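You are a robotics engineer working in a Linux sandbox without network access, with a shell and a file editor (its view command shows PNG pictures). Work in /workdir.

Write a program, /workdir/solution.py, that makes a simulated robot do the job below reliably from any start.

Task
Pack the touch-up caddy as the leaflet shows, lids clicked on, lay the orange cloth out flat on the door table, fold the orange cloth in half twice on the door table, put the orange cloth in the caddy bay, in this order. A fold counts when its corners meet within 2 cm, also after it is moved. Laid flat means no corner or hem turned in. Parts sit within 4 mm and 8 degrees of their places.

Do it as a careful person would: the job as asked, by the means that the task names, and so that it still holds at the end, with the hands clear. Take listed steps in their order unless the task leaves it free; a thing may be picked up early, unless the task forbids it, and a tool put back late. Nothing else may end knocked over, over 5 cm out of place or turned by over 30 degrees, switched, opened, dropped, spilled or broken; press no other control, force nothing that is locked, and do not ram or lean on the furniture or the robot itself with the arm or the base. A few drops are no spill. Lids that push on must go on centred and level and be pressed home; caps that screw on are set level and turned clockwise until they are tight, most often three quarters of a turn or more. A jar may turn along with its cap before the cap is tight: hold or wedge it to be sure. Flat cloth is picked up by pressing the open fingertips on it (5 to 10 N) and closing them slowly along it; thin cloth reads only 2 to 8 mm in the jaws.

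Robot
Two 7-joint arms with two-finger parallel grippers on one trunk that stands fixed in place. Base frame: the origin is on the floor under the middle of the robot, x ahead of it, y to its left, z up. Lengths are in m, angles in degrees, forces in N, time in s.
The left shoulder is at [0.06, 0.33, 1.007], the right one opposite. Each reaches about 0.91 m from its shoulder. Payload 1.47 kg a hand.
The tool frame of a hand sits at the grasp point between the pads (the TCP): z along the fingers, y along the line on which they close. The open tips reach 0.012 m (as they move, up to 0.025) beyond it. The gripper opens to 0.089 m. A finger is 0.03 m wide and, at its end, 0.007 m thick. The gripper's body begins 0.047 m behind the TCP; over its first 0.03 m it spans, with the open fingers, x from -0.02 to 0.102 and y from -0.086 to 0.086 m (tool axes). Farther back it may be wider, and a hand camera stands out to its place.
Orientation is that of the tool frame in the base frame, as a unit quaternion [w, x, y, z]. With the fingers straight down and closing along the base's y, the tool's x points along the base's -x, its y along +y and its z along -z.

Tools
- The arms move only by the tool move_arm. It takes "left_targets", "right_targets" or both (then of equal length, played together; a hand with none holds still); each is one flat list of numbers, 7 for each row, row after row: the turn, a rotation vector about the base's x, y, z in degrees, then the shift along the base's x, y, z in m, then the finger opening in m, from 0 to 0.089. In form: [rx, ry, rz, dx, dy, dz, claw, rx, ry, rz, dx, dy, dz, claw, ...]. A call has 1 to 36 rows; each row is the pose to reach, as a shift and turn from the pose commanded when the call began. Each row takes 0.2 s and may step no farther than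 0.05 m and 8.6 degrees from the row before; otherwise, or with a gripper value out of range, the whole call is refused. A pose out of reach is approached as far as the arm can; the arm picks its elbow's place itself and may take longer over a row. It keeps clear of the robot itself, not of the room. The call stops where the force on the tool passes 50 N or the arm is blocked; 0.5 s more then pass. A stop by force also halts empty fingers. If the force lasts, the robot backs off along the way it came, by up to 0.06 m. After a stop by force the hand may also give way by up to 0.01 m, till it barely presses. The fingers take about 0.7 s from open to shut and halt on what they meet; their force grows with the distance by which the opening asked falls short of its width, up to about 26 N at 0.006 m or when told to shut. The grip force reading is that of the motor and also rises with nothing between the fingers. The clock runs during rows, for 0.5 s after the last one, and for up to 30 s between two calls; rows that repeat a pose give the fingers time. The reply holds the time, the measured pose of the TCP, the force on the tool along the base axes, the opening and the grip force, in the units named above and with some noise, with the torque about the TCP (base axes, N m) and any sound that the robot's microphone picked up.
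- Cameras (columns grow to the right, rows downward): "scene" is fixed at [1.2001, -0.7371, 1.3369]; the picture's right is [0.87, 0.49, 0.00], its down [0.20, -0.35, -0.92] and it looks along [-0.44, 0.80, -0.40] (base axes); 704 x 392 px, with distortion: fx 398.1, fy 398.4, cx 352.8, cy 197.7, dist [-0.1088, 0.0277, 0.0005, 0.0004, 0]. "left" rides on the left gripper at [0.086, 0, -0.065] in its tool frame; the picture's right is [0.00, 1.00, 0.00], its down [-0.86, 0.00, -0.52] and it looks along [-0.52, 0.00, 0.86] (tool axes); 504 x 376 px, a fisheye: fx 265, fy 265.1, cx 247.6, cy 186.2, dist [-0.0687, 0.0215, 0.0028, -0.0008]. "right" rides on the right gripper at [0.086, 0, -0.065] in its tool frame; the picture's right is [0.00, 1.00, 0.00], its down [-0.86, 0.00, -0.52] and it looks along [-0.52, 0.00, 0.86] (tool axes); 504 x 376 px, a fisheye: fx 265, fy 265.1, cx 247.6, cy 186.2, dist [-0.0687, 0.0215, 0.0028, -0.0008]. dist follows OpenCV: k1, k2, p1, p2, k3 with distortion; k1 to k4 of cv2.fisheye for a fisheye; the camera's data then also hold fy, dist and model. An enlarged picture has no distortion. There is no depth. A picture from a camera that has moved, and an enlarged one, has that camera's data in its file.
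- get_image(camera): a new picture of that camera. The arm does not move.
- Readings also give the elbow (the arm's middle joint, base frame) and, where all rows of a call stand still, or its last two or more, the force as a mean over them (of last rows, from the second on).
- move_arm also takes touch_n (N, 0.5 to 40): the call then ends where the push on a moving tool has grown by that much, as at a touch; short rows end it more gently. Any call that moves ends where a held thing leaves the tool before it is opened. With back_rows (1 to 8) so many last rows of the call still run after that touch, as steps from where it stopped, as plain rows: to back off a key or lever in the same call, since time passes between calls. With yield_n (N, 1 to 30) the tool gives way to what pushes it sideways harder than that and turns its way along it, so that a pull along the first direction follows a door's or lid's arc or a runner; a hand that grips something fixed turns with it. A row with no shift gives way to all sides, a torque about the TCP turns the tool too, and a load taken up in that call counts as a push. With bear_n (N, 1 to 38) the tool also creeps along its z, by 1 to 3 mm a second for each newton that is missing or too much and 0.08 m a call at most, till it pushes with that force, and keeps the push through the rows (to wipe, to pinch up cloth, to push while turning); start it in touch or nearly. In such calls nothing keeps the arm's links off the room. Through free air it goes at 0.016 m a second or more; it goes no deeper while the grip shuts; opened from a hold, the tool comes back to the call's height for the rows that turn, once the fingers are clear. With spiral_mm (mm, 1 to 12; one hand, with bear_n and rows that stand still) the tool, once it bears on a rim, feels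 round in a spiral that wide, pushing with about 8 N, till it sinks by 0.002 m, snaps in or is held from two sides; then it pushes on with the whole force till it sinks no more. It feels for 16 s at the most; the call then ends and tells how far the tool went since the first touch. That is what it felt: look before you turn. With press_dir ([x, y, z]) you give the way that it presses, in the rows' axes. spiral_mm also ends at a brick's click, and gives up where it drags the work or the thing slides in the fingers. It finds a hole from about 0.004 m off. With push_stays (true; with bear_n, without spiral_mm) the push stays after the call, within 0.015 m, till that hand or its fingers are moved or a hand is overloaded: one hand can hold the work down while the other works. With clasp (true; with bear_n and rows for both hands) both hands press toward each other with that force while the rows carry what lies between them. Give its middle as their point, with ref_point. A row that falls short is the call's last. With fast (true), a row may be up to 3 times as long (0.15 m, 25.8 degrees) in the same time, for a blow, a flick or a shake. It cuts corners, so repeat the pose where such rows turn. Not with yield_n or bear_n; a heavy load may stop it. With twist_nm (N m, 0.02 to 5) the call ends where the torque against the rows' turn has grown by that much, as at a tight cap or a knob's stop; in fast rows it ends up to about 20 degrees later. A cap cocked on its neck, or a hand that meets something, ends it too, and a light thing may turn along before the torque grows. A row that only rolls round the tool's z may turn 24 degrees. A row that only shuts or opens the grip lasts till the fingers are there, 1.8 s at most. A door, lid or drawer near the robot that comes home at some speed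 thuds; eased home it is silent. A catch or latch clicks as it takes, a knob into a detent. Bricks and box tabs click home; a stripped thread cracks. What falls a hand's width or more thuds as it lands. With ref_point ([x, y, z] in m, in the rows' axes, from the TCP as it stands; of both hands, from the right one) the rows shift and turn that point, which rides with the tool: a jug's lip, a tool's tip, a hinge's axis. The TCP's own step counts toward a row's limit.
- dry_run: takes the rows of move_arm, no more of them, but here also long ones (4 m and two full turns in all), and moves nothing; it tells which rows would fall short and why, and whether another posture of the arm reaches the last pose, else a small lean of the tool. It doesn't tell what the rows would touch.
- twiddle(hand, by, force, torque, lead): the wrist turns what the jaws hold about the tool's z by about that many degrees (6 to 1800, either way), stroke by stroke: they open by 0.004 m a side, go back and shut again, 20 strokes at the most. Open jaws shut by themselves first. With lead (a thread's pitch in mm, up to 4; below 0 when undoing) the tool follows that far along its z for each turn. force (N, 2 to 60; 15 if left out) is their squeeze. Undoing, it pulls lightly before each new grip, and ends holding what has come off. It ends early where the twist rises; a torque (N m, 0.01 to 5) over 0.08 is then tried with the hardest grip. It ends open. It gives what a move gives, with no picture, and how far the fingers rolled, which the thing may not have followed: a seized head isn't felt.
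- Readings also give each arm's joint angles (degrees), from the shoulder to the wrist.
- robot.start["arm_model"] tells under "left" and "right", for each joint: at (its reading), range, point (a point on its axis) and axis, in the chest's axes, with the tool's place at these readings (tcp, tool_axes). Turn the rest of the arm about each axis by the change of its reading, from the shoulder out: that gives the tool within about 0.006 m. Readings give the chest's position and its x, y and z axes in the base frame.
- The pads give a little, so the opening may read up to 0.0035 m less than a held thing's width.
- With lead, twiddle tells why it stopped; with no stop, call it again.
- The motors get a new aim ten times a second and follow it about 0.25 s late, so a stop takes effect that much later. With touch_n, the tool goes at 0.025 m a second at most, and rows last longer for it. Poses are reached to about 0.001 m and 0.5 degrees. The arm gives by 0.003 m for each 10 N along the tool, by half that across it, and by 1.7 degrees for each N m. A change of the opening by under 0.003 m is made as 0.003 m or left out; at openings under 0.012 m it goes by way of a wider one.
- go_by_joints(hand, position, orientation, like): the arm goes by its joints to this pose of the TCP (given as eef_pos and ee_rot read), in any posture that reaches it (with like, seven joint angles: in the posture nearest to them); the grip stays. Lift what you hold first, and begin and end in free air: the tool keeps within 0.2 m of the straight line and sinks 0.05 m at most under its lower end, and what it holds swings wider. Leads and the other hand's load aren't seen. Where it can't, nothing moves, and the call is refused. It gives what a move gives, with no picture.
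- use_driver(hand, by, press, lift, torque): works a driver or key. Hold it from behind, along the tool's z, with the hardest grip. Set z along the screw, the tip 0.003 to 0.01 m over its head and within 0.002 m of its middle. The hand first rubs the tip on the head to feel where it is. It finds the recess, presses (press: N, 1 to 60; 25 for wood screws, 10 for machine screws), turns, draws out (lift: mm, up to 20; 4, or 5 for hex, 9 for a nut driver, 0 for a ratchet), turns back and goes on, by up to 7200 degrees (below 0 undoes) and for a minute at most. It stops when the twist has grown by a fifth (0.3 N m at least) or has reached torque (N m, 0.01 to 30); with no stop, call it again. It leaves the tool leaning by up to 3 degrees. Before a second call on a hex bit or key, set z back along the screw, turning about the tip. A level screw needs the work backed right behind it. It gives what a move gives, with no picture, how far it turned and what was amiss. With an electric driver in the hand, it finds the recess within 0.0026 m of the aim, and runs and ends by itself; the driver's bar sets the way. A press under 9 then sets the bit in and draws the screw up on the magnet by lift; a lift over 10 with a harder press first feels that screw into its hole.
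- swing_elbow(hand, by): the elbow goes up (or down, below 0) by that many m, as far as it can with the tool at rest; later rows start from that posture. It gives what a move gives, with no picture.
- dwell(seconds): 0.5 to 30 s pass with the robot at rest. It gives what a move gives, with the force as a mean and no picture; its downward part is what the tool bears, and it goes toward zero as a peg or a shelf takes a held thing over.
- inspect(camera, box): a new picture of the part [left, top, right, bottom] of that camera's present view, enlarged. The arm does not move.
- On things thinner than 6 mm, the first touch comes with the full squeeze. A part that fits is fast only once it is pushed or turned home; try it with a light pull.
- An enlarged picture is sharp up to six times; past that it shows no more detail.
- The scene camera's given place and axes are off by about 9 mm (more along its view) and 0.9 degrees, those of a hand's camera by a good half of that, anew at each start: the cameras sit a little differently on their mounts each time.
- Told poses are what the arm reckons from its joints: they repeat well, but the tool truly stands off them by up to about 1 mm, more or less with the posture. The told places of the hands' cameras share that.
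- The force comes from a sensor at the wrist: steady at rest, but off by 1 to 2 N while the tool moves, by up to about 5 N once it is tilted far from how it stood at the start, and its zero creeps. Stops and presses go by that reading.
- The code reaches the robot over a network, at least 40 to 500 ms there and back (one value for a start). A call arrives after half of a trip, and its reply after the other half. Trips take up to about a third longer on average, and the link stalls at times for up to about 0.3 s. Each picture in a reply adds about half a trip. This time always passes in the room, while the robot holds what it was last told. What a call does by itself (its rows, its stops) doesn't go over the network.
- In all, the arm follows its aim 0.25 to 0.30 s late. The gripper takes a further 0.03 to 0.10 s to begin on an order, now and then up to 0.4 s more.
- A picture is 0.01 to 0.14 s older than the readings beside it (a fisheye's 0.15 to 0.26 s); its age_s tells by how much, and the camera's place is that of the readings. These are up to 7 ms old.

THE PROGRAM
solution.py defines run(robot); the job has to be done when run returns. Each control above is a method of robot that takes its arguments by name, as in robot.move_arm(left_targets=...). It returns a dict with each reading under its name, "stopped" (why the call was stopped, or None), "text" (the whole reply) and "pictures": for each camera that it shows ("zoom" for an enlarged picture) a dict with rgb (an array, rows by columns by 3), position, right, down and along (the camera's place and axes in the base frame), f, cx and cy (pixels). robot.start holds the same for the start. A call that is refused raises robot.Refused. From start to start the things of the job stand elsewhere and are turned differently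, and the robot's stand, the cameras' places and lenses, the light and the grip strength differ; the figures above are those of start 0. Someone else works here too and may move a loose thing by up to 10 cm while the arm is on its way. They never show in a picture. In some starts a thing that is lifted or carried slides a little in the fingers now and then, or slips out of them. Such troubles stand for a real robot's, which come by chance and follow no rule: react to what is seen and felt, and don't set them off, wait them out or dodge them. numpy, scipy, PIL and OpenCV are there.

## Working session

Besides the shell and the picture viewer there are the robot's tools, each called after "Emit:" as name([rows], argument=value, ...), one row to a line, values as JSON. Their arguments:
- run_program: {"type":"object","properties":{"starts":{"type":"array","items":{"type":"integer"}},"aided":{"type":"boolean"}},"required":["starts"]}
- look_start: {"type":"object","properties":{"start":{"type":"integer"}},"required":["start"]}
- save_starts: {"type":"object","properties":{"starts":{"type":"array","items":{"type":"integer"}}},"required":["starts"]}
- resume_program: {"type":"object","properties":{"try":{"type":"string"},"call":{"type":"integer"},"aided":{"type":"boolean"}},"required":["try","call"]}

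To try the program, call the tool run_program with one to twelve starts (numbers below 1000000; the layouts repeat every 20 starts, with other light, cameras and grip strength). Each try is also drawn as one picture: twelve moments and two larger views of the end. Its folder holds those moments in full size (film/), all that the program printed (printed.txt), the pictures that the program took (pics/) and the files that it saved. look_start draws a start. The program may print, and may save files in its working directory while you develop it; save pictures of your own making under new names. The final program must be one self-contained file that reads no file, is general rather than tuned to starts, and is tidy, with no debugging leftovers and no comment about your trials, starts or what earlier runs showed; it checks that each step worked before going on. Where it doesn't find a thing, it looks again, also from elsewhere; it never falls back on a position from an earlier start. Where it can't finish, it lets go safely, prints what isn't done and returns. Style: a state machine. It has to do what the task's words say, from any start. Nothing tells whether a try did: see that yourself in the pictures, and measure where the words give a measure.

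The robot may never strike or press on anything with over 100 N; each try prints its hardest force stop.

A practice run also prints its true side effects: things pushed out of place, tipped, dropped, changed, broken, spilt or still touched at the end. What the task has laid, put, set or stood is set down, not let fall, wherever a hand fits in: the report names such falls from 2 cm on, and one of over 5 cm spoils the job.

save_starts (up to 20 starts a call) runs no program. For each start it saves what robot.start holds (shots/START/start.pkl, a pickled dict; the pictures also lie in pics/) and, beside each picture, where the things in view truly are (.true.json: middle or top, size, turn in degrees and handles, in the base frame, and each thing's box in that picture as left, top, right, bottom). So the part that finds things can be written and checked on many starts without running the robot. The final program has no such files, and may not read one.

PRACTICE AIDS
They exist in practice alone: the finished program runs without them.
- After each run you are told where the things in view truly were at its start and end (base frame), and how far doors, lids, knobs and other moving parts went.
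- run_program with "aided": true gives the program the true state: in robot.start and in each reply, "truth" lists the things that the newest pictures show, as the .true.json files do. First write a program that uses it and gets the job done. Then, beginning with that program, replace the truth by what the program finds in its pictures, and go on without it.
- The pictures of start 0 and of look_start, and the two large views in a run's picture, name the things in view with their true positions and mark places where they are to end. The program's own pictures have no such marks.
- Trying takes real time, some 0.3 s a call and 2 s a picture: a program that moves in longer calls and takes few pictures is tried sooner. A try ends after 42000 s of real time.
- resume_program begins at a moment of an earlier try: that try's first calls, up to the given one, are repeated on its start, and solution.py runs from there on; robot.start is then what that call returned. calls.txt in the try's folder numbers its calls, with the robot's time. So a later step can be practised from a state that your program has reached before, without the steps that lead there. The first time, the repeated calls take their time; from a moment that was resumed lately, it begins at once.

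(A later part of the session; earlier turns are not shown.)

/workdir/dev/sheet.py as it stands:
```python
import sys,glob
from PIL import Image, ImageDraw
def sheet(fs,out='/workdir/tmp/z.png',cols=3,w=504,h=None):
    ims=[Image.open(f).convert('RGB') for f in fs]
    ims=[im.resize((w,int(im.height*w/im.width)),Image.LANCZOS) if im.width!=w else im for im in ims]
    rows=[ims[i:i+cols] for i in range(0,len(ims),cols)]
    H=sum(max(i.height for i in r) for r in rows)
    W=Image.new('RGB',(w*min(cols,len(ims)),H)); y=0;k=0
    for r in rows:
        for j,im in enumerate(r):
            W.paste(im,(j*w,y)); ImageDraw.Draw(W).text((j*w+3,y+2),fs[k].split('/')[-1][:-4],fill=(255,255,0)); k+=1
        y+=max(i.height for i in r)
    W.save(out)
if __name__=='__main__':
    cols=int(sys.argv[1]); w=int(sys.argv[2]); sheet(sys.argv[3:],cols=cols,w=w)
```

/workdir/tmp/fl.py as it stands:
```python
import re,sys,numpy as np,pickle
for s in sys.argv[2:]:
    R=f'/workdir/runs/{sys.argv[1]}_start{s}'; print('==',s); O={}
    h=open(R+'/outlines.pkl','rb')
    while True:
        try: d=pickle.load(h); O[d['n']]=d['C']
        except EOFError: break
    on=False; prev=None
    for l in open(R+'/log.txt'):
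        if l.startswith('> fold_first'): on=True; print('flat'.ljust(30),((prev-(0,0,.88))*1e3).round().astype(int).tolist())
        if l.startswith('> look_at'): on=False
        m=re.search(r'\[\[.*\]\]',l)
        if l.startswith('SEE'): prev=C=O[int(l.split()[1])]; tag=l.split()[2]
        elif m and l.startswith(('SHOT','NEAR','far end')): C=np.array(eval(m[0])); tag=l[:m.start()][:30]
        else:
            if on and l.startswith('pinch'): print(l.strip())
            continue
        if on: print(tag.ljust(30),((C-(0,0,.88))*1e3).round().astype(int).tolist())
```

```bash
cd /workdir; sed -i "s/('SHOT','NEAR','far end')/('SHOT','NEAR','corner')/; s/tag=l\[:m.start()\]\[:30\]/tag=l[:m.start()][:36]/; s/ljust(30)/ljust(36)/g" tmp/fl.py; python tmp/fl.py 034 200 213 215 212 | cut -c1-150
```

```text
== 200
flat                                 [[689, 268, 1], [383, 263, 1], [386, -52, 1], [697, -41, 1]]
pinch None [([0.536, 0.25], 91, 0, 0.0021), ([0.542, -0.032], 91, 0, 0.0021)]
SHOT 4 up 0.0021 0.0021              [[693, 374, 18], [693, 377, 20], [390, 300, 19], [396, 295, 17]]
check_first_fold                     [[691, 241, 1], [693, 241, 2], [378, 242, 1], [379, 240, 1]]
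NEAR 6 slid                          [[671, 239, 1], [672, 240, 2], [358, 243, 8], [358, 240, -5]]
NEAR 7 scooped                       [[657, 237, 1], [658, 238, 2], [359, 243, 18], [363, 239, 12]]
SHOT 8 drawn 0.0124 0.012            [[532, 240, 1], [533, 240, 2], [301, 242, 138], [302, 238, 132]]
corner [0.54  0.245] [0.533 0.241]   [[532, 240, 1], [533, 240, 2], [380, 243, 156], [380, 239, 149]]
corner [0.533 0.241] [0.534 0.243]   [[532, 240, 1], [533, 240, 2], [517, 240, 74], [504, 237, 67]]
SHOT 11 over 0.0124 0.012            [[534, 234, 1], [534, 233, 7], [529, 243, 32], [515, 239, 25]]
check_second_fold                    [[533, 238, 1], [534, 239, 2], [561, 238, 1], [558, 240, 2]]
flat                                 [[428, 268, 8], [423, -42, 1], [736, -45, 1], [729, 261, 11]]
pinch None [([0.578, 0.251], 89, 0, 0.0021), ([0.575, -0.033], 89, 0, 0.0021)]
SHOT 19 up 0.0021 0.0021             [[696, 387, 24], [400, 294, 24], [394, 290, 16], [693, 371, 22]]
check_first_fold                     [[698, 236, 10], [402, 226, 2], [378, 241, 1], [694, 238, 1]]
NEAR 21 slid                         [[676, 241, 10], [379, 227, 1], [356, 241, 1], [672, 243, 1]]
NEAR 22 scooped                      [[660, 242, 10], [371, 223, 14], [362, 230, 26], [657, 245, 1]]
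SHOT 23 drawn 0.0023 0.0021          [[536, 241, 10], [312, 223, 132], [307, 231, 147], [533, 243, 1]]
corner [0.543 0.242] [0.539 0.244]   [[536, 241, 10], [389, 223, 147], [388, 230, 163], [533, 243, 1]]
corner [0.539 0.244] [0.535 0.244]   [[536, 240, 10], [515, 225, 62], [524, 233, 76], [533, 243, 1]]
SHOT 26 over 0.0023 0.0021           [[537, 241, 9], [519, 225, 19], [528, 233, 33], [534, 243, 1]]
check_second_fold                    [[538, 242, 5], [553, 225, 4], [566, 235, 7], [534, 243, 1]]
NEAR 28 slid                         [[492, 240, 5], [507, 224, 4], [520, 234, 7], [488, 242, 1]]
NEAR 29 scooped                      [[476, 243, 4], [491, 227, 4], [504, 237, 6], [472, 245, 1]]
SHOT 30 lifted 0.0032 0.0888         [[499, 233, 48], [520, 227, 31], [521, 240, 21], [483, 234, 50]]
SHOT 31 over 0.0032 0.0888           [[618, 99, 47], [612, 78, 31], [625, 78, 21], [617, 115, 51]]
SHOT 32 laid 0.0032 0.0888           [[610, 221, 3], [614, 203, 11], [629, 189, 9], [632, 230, 1]]
check_bay                            [[610, 221, 4], [614, 203, 10], [629, 189, 8], [632, 230, 1]]
== 213
flat                                 [[429, -56, 1], [725, -49, 12], [734, 260, 3], [421, 255, 2]]
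pinch None [([0.574, 0.245], 91, 0, 0.0019), ([0.578, -0.035], 91, 0, 0.0019)]
SHOT 10 up 0.0019 0.0019             [[388, 307, 19], [395, 295, 23], [695, 370, 18], [689, 382, 20]]
check_first_fold                     [[377, 241, 5], [379, 239, 1], [692, 241, 1], [690, 241, 5]]
NEAR 12 slid                         [[359, 242, 5], [360, 239, 1], [674, 242, 1], [670, 242, 5]]
NEAR 13 scooped                      [[359, 240, 31], [375, 227, 8], [656, 247, 1], [653, 247, 4]]
SHOT 14 drawn 0.0026 0.0019          [[306, 240, 152], [313, 227, 125], [530, 248, 1], [526, 248, 4]]
corner [0.543 0.243] [0.53  0.249]   [[388, 241, 167], [388, 228, 140], [530, 248, 1], [526, 248, 4]]
corner [0.53  0.249] [0.532 0.249]   [[516, 245, 77], [500, 232, 56], [532, 247, 1], [528, 248, 5]]
SHOT 17 over 0.0026 0.0019           [[528, 246, 36], [512, 233, 15], [536, 246, 1], [533, 246, 6]]
check_second_fold                    [[564, 242, 1], [537, 233, 20], [536, 246, 1], [533, 246, 2]]
NEAR 19 slid                         [[522, 246, 1], [495, 236, 20], [494, 248, 1], [491, 249, 1]]
NEAR 20 scooped                      [[511, 245, 1], [483, 236, 20], [483, 248, 1], [480, 249, 1]]
SHOT 21 lifted 0.0032 0.089          [[529, 238, 12], [548, 241, 55], [515, 245, 48], [523, 243, 47]]
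SHOT 22 over 0.0032 0.089            [[629, 469, 12], [630, 453, 55], [639, 483, 49], [633, 476, 46]]
SHOT 23 laid 0.0035 0.089            [[645, 597, 6], [642, 633, 25], [649, 634, 6], [644, 629, 6]]
check_bay                            [[645, 597, 6], [642, 633, 25], [649, 634, 6], [644, 629, 6]]
== 215
flat                                 [[735, 273, 2], [425, 281, 6], [419, -30, 6], [727, -41, 1]]
pinch None [([0.579, 0.263], 89, 0, 0.0021), ([0.572, -0.021], 89, 0, 0.0021)]
SHOT 7 up 0.0021 0.0021              [[695, 378, 18], [693, 388, 23], [387, 319, 22], [394, 313, 20]]
check_first_fold                     [[694, 240, 1], [693, 238, 8], [381, 240, 7], [378, 238, 6]]
NEAR 9 slid                          [[676, 241, 1], [674, 240, 8], [363, 240, 9], [359, 237, 3]]
NEAR 10 scooped                      [[659, 240, 1], [657, 238, 8], [365, 243, 29], [371, 229, 18]]
SHOT 11 drawn 0.0024 0.0021          [[530, 246, 1], [529, 245, 9], [309, 242, 147], [312, 228, 136]]
corner [0.544 0.244] [0.532 0.247]   [[530, 246, 1], [529, 245, 9], [390, 243, 163], [390, 229, 152]]
corner [0.532 0.247] [0.531 0.247]   [[531, 246, 1], [529, 244, 9], [516, 248, 74], [510, 234, 67]]
SHOT 14 over 0.0024 0.0021           [[538, 244, 1], [536, 242, 10], [524, 249, 32], [518, 235, 25]]
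check_second_fold                    [[538, 244, 1], [538, 243, 3], [567, 241, 1], [558, 232, 4]]
NEAR 16 slid                         [[494, 248, 1], [494, 248, 3], [524, 248, 1], [515, 238, 4]]
NEAR 17 scooped                      [[482, 248, 1], [483, 248, 3], [513, 247, 1], [502, 237, 2]]
SHOT 18 lifted 0.0046 0.0886         [[508, 242, 48], [510, 235, 44], [505, 240, 13], [512, 232, 25]]
SHOT 19 over 0.0046 0.0886           [[624, 97, 47], [615, 97, 42], [620, 99, 10], [610, 93, 24]]
SHOT 20 laid 0.0046 0.0886           [[636, 237, 1], [626, 230, 2], [628, 196, 1], [617, 206, 2]]
check_bay                            [[636, 237, 1], [626, 230, 3], [628, 196, 1], [617, 205, 2]]
== 212
flat                                 [[424, -102, 1], [733, -104, 3], [734, 207, 4], [426, 211, 1]]
pinch None [([0.578, 0.198], 90, 0, 0.002), ([0.579, -0.088], 90, 0, 0.002)]
SHOT 7 up 0.002 0.002                [[390, 300, 25], [393, 295, 19], [695, 366, 19], [692, 375, 22]]
check_first_fold                     [[379, 237, 3], [395, 225, 1], [694, 240, 2], [692, 241, 3]]
NEAR 9 slid                          [[358, 237, 2], [374, 225, 0], [675, 244, 2], [672, 243, 3]]
NEAR 10 scooped                      [[359, 237, 26], [372, 225, 7], [657, 244, 2], [654, 243, 3]]
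SHOT 11 drawn 0.0112 0.002           [[304, 236, 148], [309, 124, 51], [536, 237, 2], [533, 236, 3]]
corner [0.545 0.244] [0.538 0.238]   [[386, 238, 164], [376, 112, 72], [536, 237, 2], [533, 236, 3]]
corner [0.538 0.238] [0.535 0.239]   [[520, 232, 78], [459, 108, 5], [536, 237, 2], [533, 236, 3]]
SHOT 14 over 0.0108 0.002            [[527, 232, 36], [456, 109, 5], [536, 237, 1], [533, 238, 1]]
check_second_fold                    [[568, 230, 3], [454, 108, 4], [536, 237, 1], [533, 238, 1]]
```

```bash
cd /workdir; python dev/sheet.py 4 400 runs/034_start213/see{11,12,13,14,15,16,17,18}.png runs/034_start215/see{12,13,14,15}.png
```

```text
(no output)
```

View /workdir/tmp/z.png

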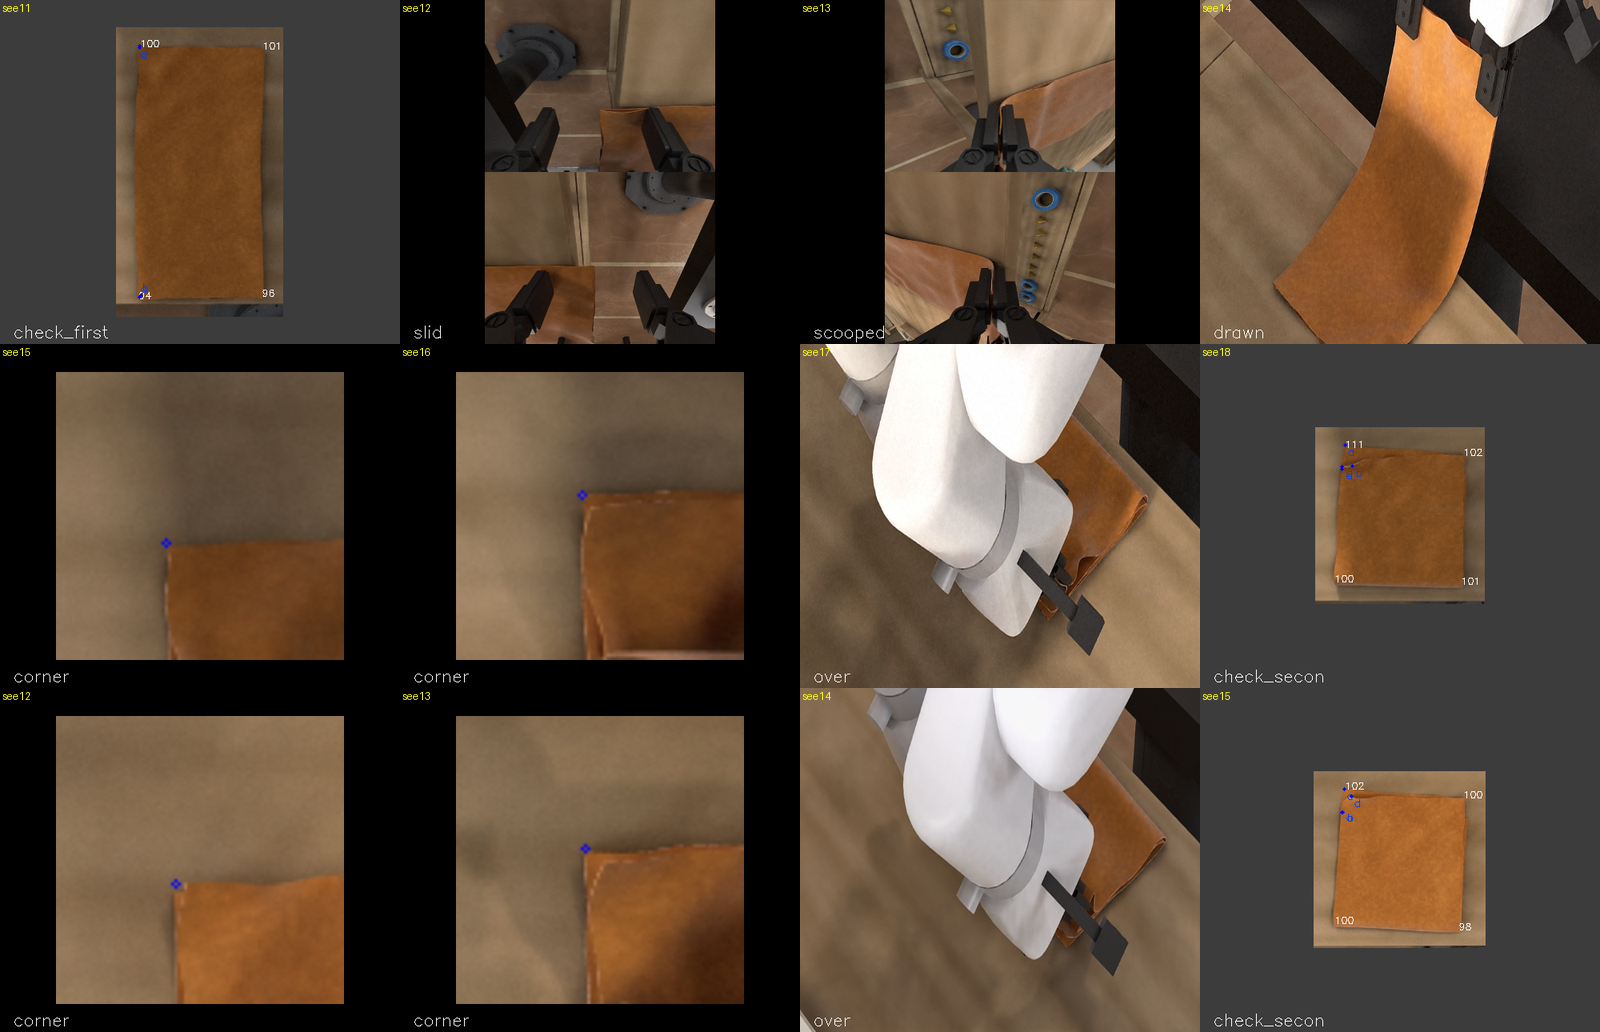

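```bash
cd /workdir; ls; wc -l src/*.py; ls runs 2>/dev/null | tail -15
```

```text
__pycache__
dev
mk.sh
pics
runs
shots
solution.py
src
src_023
src_028
src_030
src_031
src_032
src_033
start0
tmp
   219 src/a_motion.py
   150 src/b_vis.py
   278 src/c_parts.py
   226 src/c_strays.py
    48 src/d_stand.py
   186 src/e_cloth.py
   378 src/f_pack.py
   483 src/g_fold.py
    57 src/h_job.py
    60 src/z_dbg.py
  2085 total
033_start121
033_start124
033_start126
034_start200
034_start201
034_start202
034_start204
034_start206
034_start208
034_start209
034_start210
034_start212
034_start213
034_start215
034_start216
```

```bash
cd /workdir; cat src/a_motion.py
```

```text
"""Packs the touch-up caddy, lays the orange cloth out, folds it twice and puts it into the caddy's bay.

The job is a state machine: every state is a method that does one step, checks it and returns the next state.
The left hand's camera does all the looking. The leaflet's stand is slid aside for the work with both hands and put back.
Lengths are in metres, angles in degrees.
"""
from collections import Counter
from dataclasses import dataclass
from itertools import islice, permutations, product

import cv2
import numpy as np
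from scipy.ndimage import gaussian_filter1d, maximum_filter1d
from scipy.optimize import least_squares
from scipy.spatial.transform import Rotation as Rot

TABLE, TABLE_NEAR, TABLE_FAR = 0.88, 0.37, 1.03
UP = np.array([0.0, 0.0, 1.0])
WIDE = 0.089
HALF_FINGER, FINGERTIP = 0.014, 0.007   # half a finger's width; the thickness of its end
WRIST_MIDDLE = 35
CAMERA_PLACE = np.array([0.086, 0.0, -0.065])
CAMERA_AXES = np.array([[0.0, 1.0, 0.0], [-0.857, 0.0, -0.515], [-0.515, 0.0, 0.857]]).T


class Trouble(Exception):
    """The job cannot go on."""


# ---------------------------------------------------------------- geometry

def at(xy, z):
    xy = np.asarray(xy, float)[..., :2]
    return np.concatenate([xy, np.broadcast_to(z, xy.shape[:-1])[..., None]], -1)


def along(angle):
    return np.stack([np.cos(np.radians(angle)), np.sin(np.radians(angle))], -1)


def turned(xy, angle):
    return np.asarray(xy, float) @ np.array([along(angle), along(angle + 90)])


def length(v):
    return np.linalg.norm(v, axis=-1)


def unit(v):
    return np.asarray(v, float) / np.maximum(length(v), 1e-9)[..., None]


def cross(a, b):
    return a[..., 0] * b[..., 1] - a[..., 1] * b[..., 0]


def heading(v):
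    return float(np.degrees(np.arctan2(v[1], v[0])))


def wrap(angle, period=360.0):
    return (angle + period / 2) % period - period / 2


def placed(pose, xy):
    """Points of a thing's own frame in the base frame; its pose is (x, y, yaw)."""
    return pose[:2] + turned(np.asarray(xy)[..., :2], pose[2])


def own(pose, xy):
    """Points of the base frame in a thing's own frame."""
    return turned(np.asarray(xy)[..., :2] - pose[:2], -pose[2])


# ---------------------------------------------------------------- arms

def tool(yaw, tilt=0.0):
    """Orientation with the camera's side toward `yaw` and the fingers tilted that way from straight down."""
    return Rot.from_euler('ZY', [yaw, -tilt], degrees=True).as_matrix() @ np.diag([1.0, -1.0, -1.0])


def angles(R):
    """Yaw and tilt of the left hand; the yaw runs through the range that its wrist has at the caddy."""
    yaw = wrap(heading(R[:, 1]) + 90 - WRIST_MIDDLE) + WRIST_MIDDLE
    return np.array([yaw, heading((-R[2, 2], R[:2, 2] @ along(yaw)))])


def tip_length(opening):
    return 0.025 - 2.2 * (opening - 0.012) ** 2


def tip_pose(xy, z, yaw, tilt, opening):
    """Pose that has the fingertips over a spot with their lowest edge at z."""
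    R = tool(yaw, tilt)
    return at(xy, z + HALF_FINGER * abs(R[2, 0])) - tip_length(opening) * R[:, 2], R


def clearance(p, R, opening, cloud):
    """Least distance from the hand to the points; below zero where it would hit them."""
    x, y, z = ((cloud - p) @ R).T
    behind = tip_length(opening) - z
    fingers = np.max([abs(x) - 0.015, abs(y) - opening / 2 - 0.0075 - 0.5 * np.clip(behind, 0, 0.055), -behind], 0)
    body = np.max([abs(x - 0.04) - 0.065, abs(y) - 0.086, z + 0.047], 0)
    wrist = np.max([abs(x) - 0.05, abs(y) - 0.086, z + 0.075], 0)
    joint = np.max([abs(x + 0.035) - 0.085, abs(y) - 0.065, z + 0.21], 0)
    return np.min([fingers, body, wrist, joint])


def rows_between(first, last, step, turn_step):
    """Evenly spaced rows that lead from one row to another; a row holds (position, orientation, opening) for each arm."""
    legs = [(np.subtract(q, p), Rot.from_matrix(S @ R.T).as_rotvec(degrees=True), wide - claw) for (p, R, claw), (q, S, wide) in zip(first, last)]
    count = int(np.ceil(max(max(length(shift) / step, length(turn) / turn_step, 1) for shift, turn, _ in legs)))
    return [[(p + s * shift, Rot.from_rotvec(s * turn, degrees=True).as_matrix() @ R, claw + s * widening)
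             for (p, R, claw), (shift, turn, widening) in zip(first, legs)] for s in np.arange(1, count + 1) / count]


def leaning(lean):
    """The turn that makes upright fingers point by so many degrees along x and y."""
    return Rot.from_rotvec([lean[1], -lean[0], 0], degrees=True).as_matrix()


def carrying(xy, height, yaw, lean=(0.0, 0.0)):
    """Pose with the shut fingertips that high over the table."""
    R = leaning(lean) @ tool(yaw)
    return at(xy, TABLE + height) - tip_length(0) * R[:, 2], R


def one_finger(xy, height, R, claw, side):
    """Pose that has the inner edge of one fingertip, the one on that side, that high over a spot of the table."""
    return at(xy, TABLE + height) - tip_length(claw) * R[:, 2] - np.sign(R[:2, 1] @ side) * claw / 2 * R[:, 1], R, claw


class Arm:
    """One arm's latest readings, and its reach."""

    def __init__(self, side):
        self.side = side
        self.shoulder = np.array([0.06, 0.33 if side == 'left' else -0.33, 1.007])
        self.claw = WIDE
        self.p = self.R = self.width = self.force = self.joints = None

    def read(self, reply):
        w, x, y, z = reply[self.side + '_ee_rot']
        self.p, self.R = np.array(reply[self.side + '_eef_pos']), Rot.from_quat([x, y, z, w]).as_matrix()
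        self.width, self.force = reply[self.side + '_width'], np.array(reply[self.side + '_contact_force'])
        self.joints = reply[self.side + '_joint angles']

    def reaches(self, p, R, stretch=0.63):
        to_wrist = p - 0.247 * R[:, 2] - self.shoulder
        ahead = to_wrist @ R[:, 2]
        return np.hypot(ahead, np.sqrt(to_wrist @ to_wrist - ahead ** 2) - 0.076) < stretch

    def least_tilt(self, xy, z, yaw):
        """The least tilt with which the fingertips reach a spot; 90 if there is none."""
        return next((tilt for tilt in np.arange(0, 60, 2.0) if self.reaches(*tip_pose(xy, z, yaw, tilt, 0.03))), 90.0)

    def within_reach(self, p, R, claw):
        """The pose itself, or with the least outward lean about the fingertips that lets the arm reach it."""
        tips = p + tip_length(claw) * R[:, 2]
        for lean in range(70):
            leant = leaning(lean * unit(tips[:2] - self.shoulder[:2])) @ R
            if self.reaches(tips - tip_length(claw) * leant[:, 2], leant, 0.642):
                return tips - tip_length(claw) * leant[:, 2], leant, claw
        return p, R, claw


class Rig:
    """Moves the arms through poses of the base frame."""

    def __init__(self, robot):
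        self.robot = robot
        self.arms = self.left, self.right = Arm('left'), Arm('right')
        self.reply, self.snaps = None, 0
        self.read(robot.start)

    def read(self, reply):
        self.reply = reply
        self.snaps += 'snap' in reply['text'] or 'click' in reply['text']
        for arm in self.arms:
            arm.read(reply)
        return reply['stopped']

    def move(self, plans, step=0.045, still=0, **options):
        """Each arm of `plans` passes its equally many goals (position, orientation[, opening]), where None keeps a value. Returns why it stopped, if so."""
        aim = [(arm.p, arm.R, arm.claw) for arm in plans]
        track = [aim]
        for goals in zip(*plans.values()):
            last, aim = aim, [[old if new is None else new for old, new in zip(pose, (*goal, None))] for pose, goal in zip(aim, goals)]
            for row in rows_between(last, aim, step, 8):
                track += rows_between(track[-1], [arm.within_reach(*pose) for arm, pose in zip(plans, row)], 0.048, 8.4)
        track = track[1:] + track[-1:] * still
        for first in range(0, len(track), 36):
            part, rows = dict(zip(plans, zip(*track[first:first + 36]))), {}
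            for arm, poses in part.items():
                arm.claw = poses[-1][2]
                rows[arm.side + '_targets'] = [float(v) for p, R, claw in poses for v in (
                    *Rot.from_matrix(R @ arm.R.T).as_rotvec(degrees=True), *(p - arm.p), np.clip(claw, 0, WIDE))]
            stopped = self.read(self.robot.move_arm(**rows, **options))
            dbg_move(self, part, options)  #dbg
            if stopped:
                return stopped
            if 'bear_n' not in options and any(length(arm.p - poses[-1][0]) > 0.012 for arm, poses in part.items()):
                return 'fell short'
        return None

    def go(self, arm, *goals, **options):
        return self.move({arm: goals}, **options)

    def swing(self, arm, p, R, like):
        x, y, z, w = Rot.from_matrix(R).as_quat()
        return self.read(self.robot.go_by_joints(hand=arm.side, position=[float(v) for v in p], orientation=[w, x, y, z], like=like))

    def raise_elbow(self, arm):
        """With the hand in free air, brings an elbow that has wandered to one side back on top."""
        base, shoulder, roll, elbow, _, wrist, hand = arm.joints
        if abs(roll) > 22:
            dbg('  elbow', arm.side, arm.joints)  #dbg
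            self.swing(arm, arm.p, arm.R, [base + roll, shoulder, 0, elbow, 0, wrist, hand])
            dbg('  ->', arm.joints)  #dbg
```

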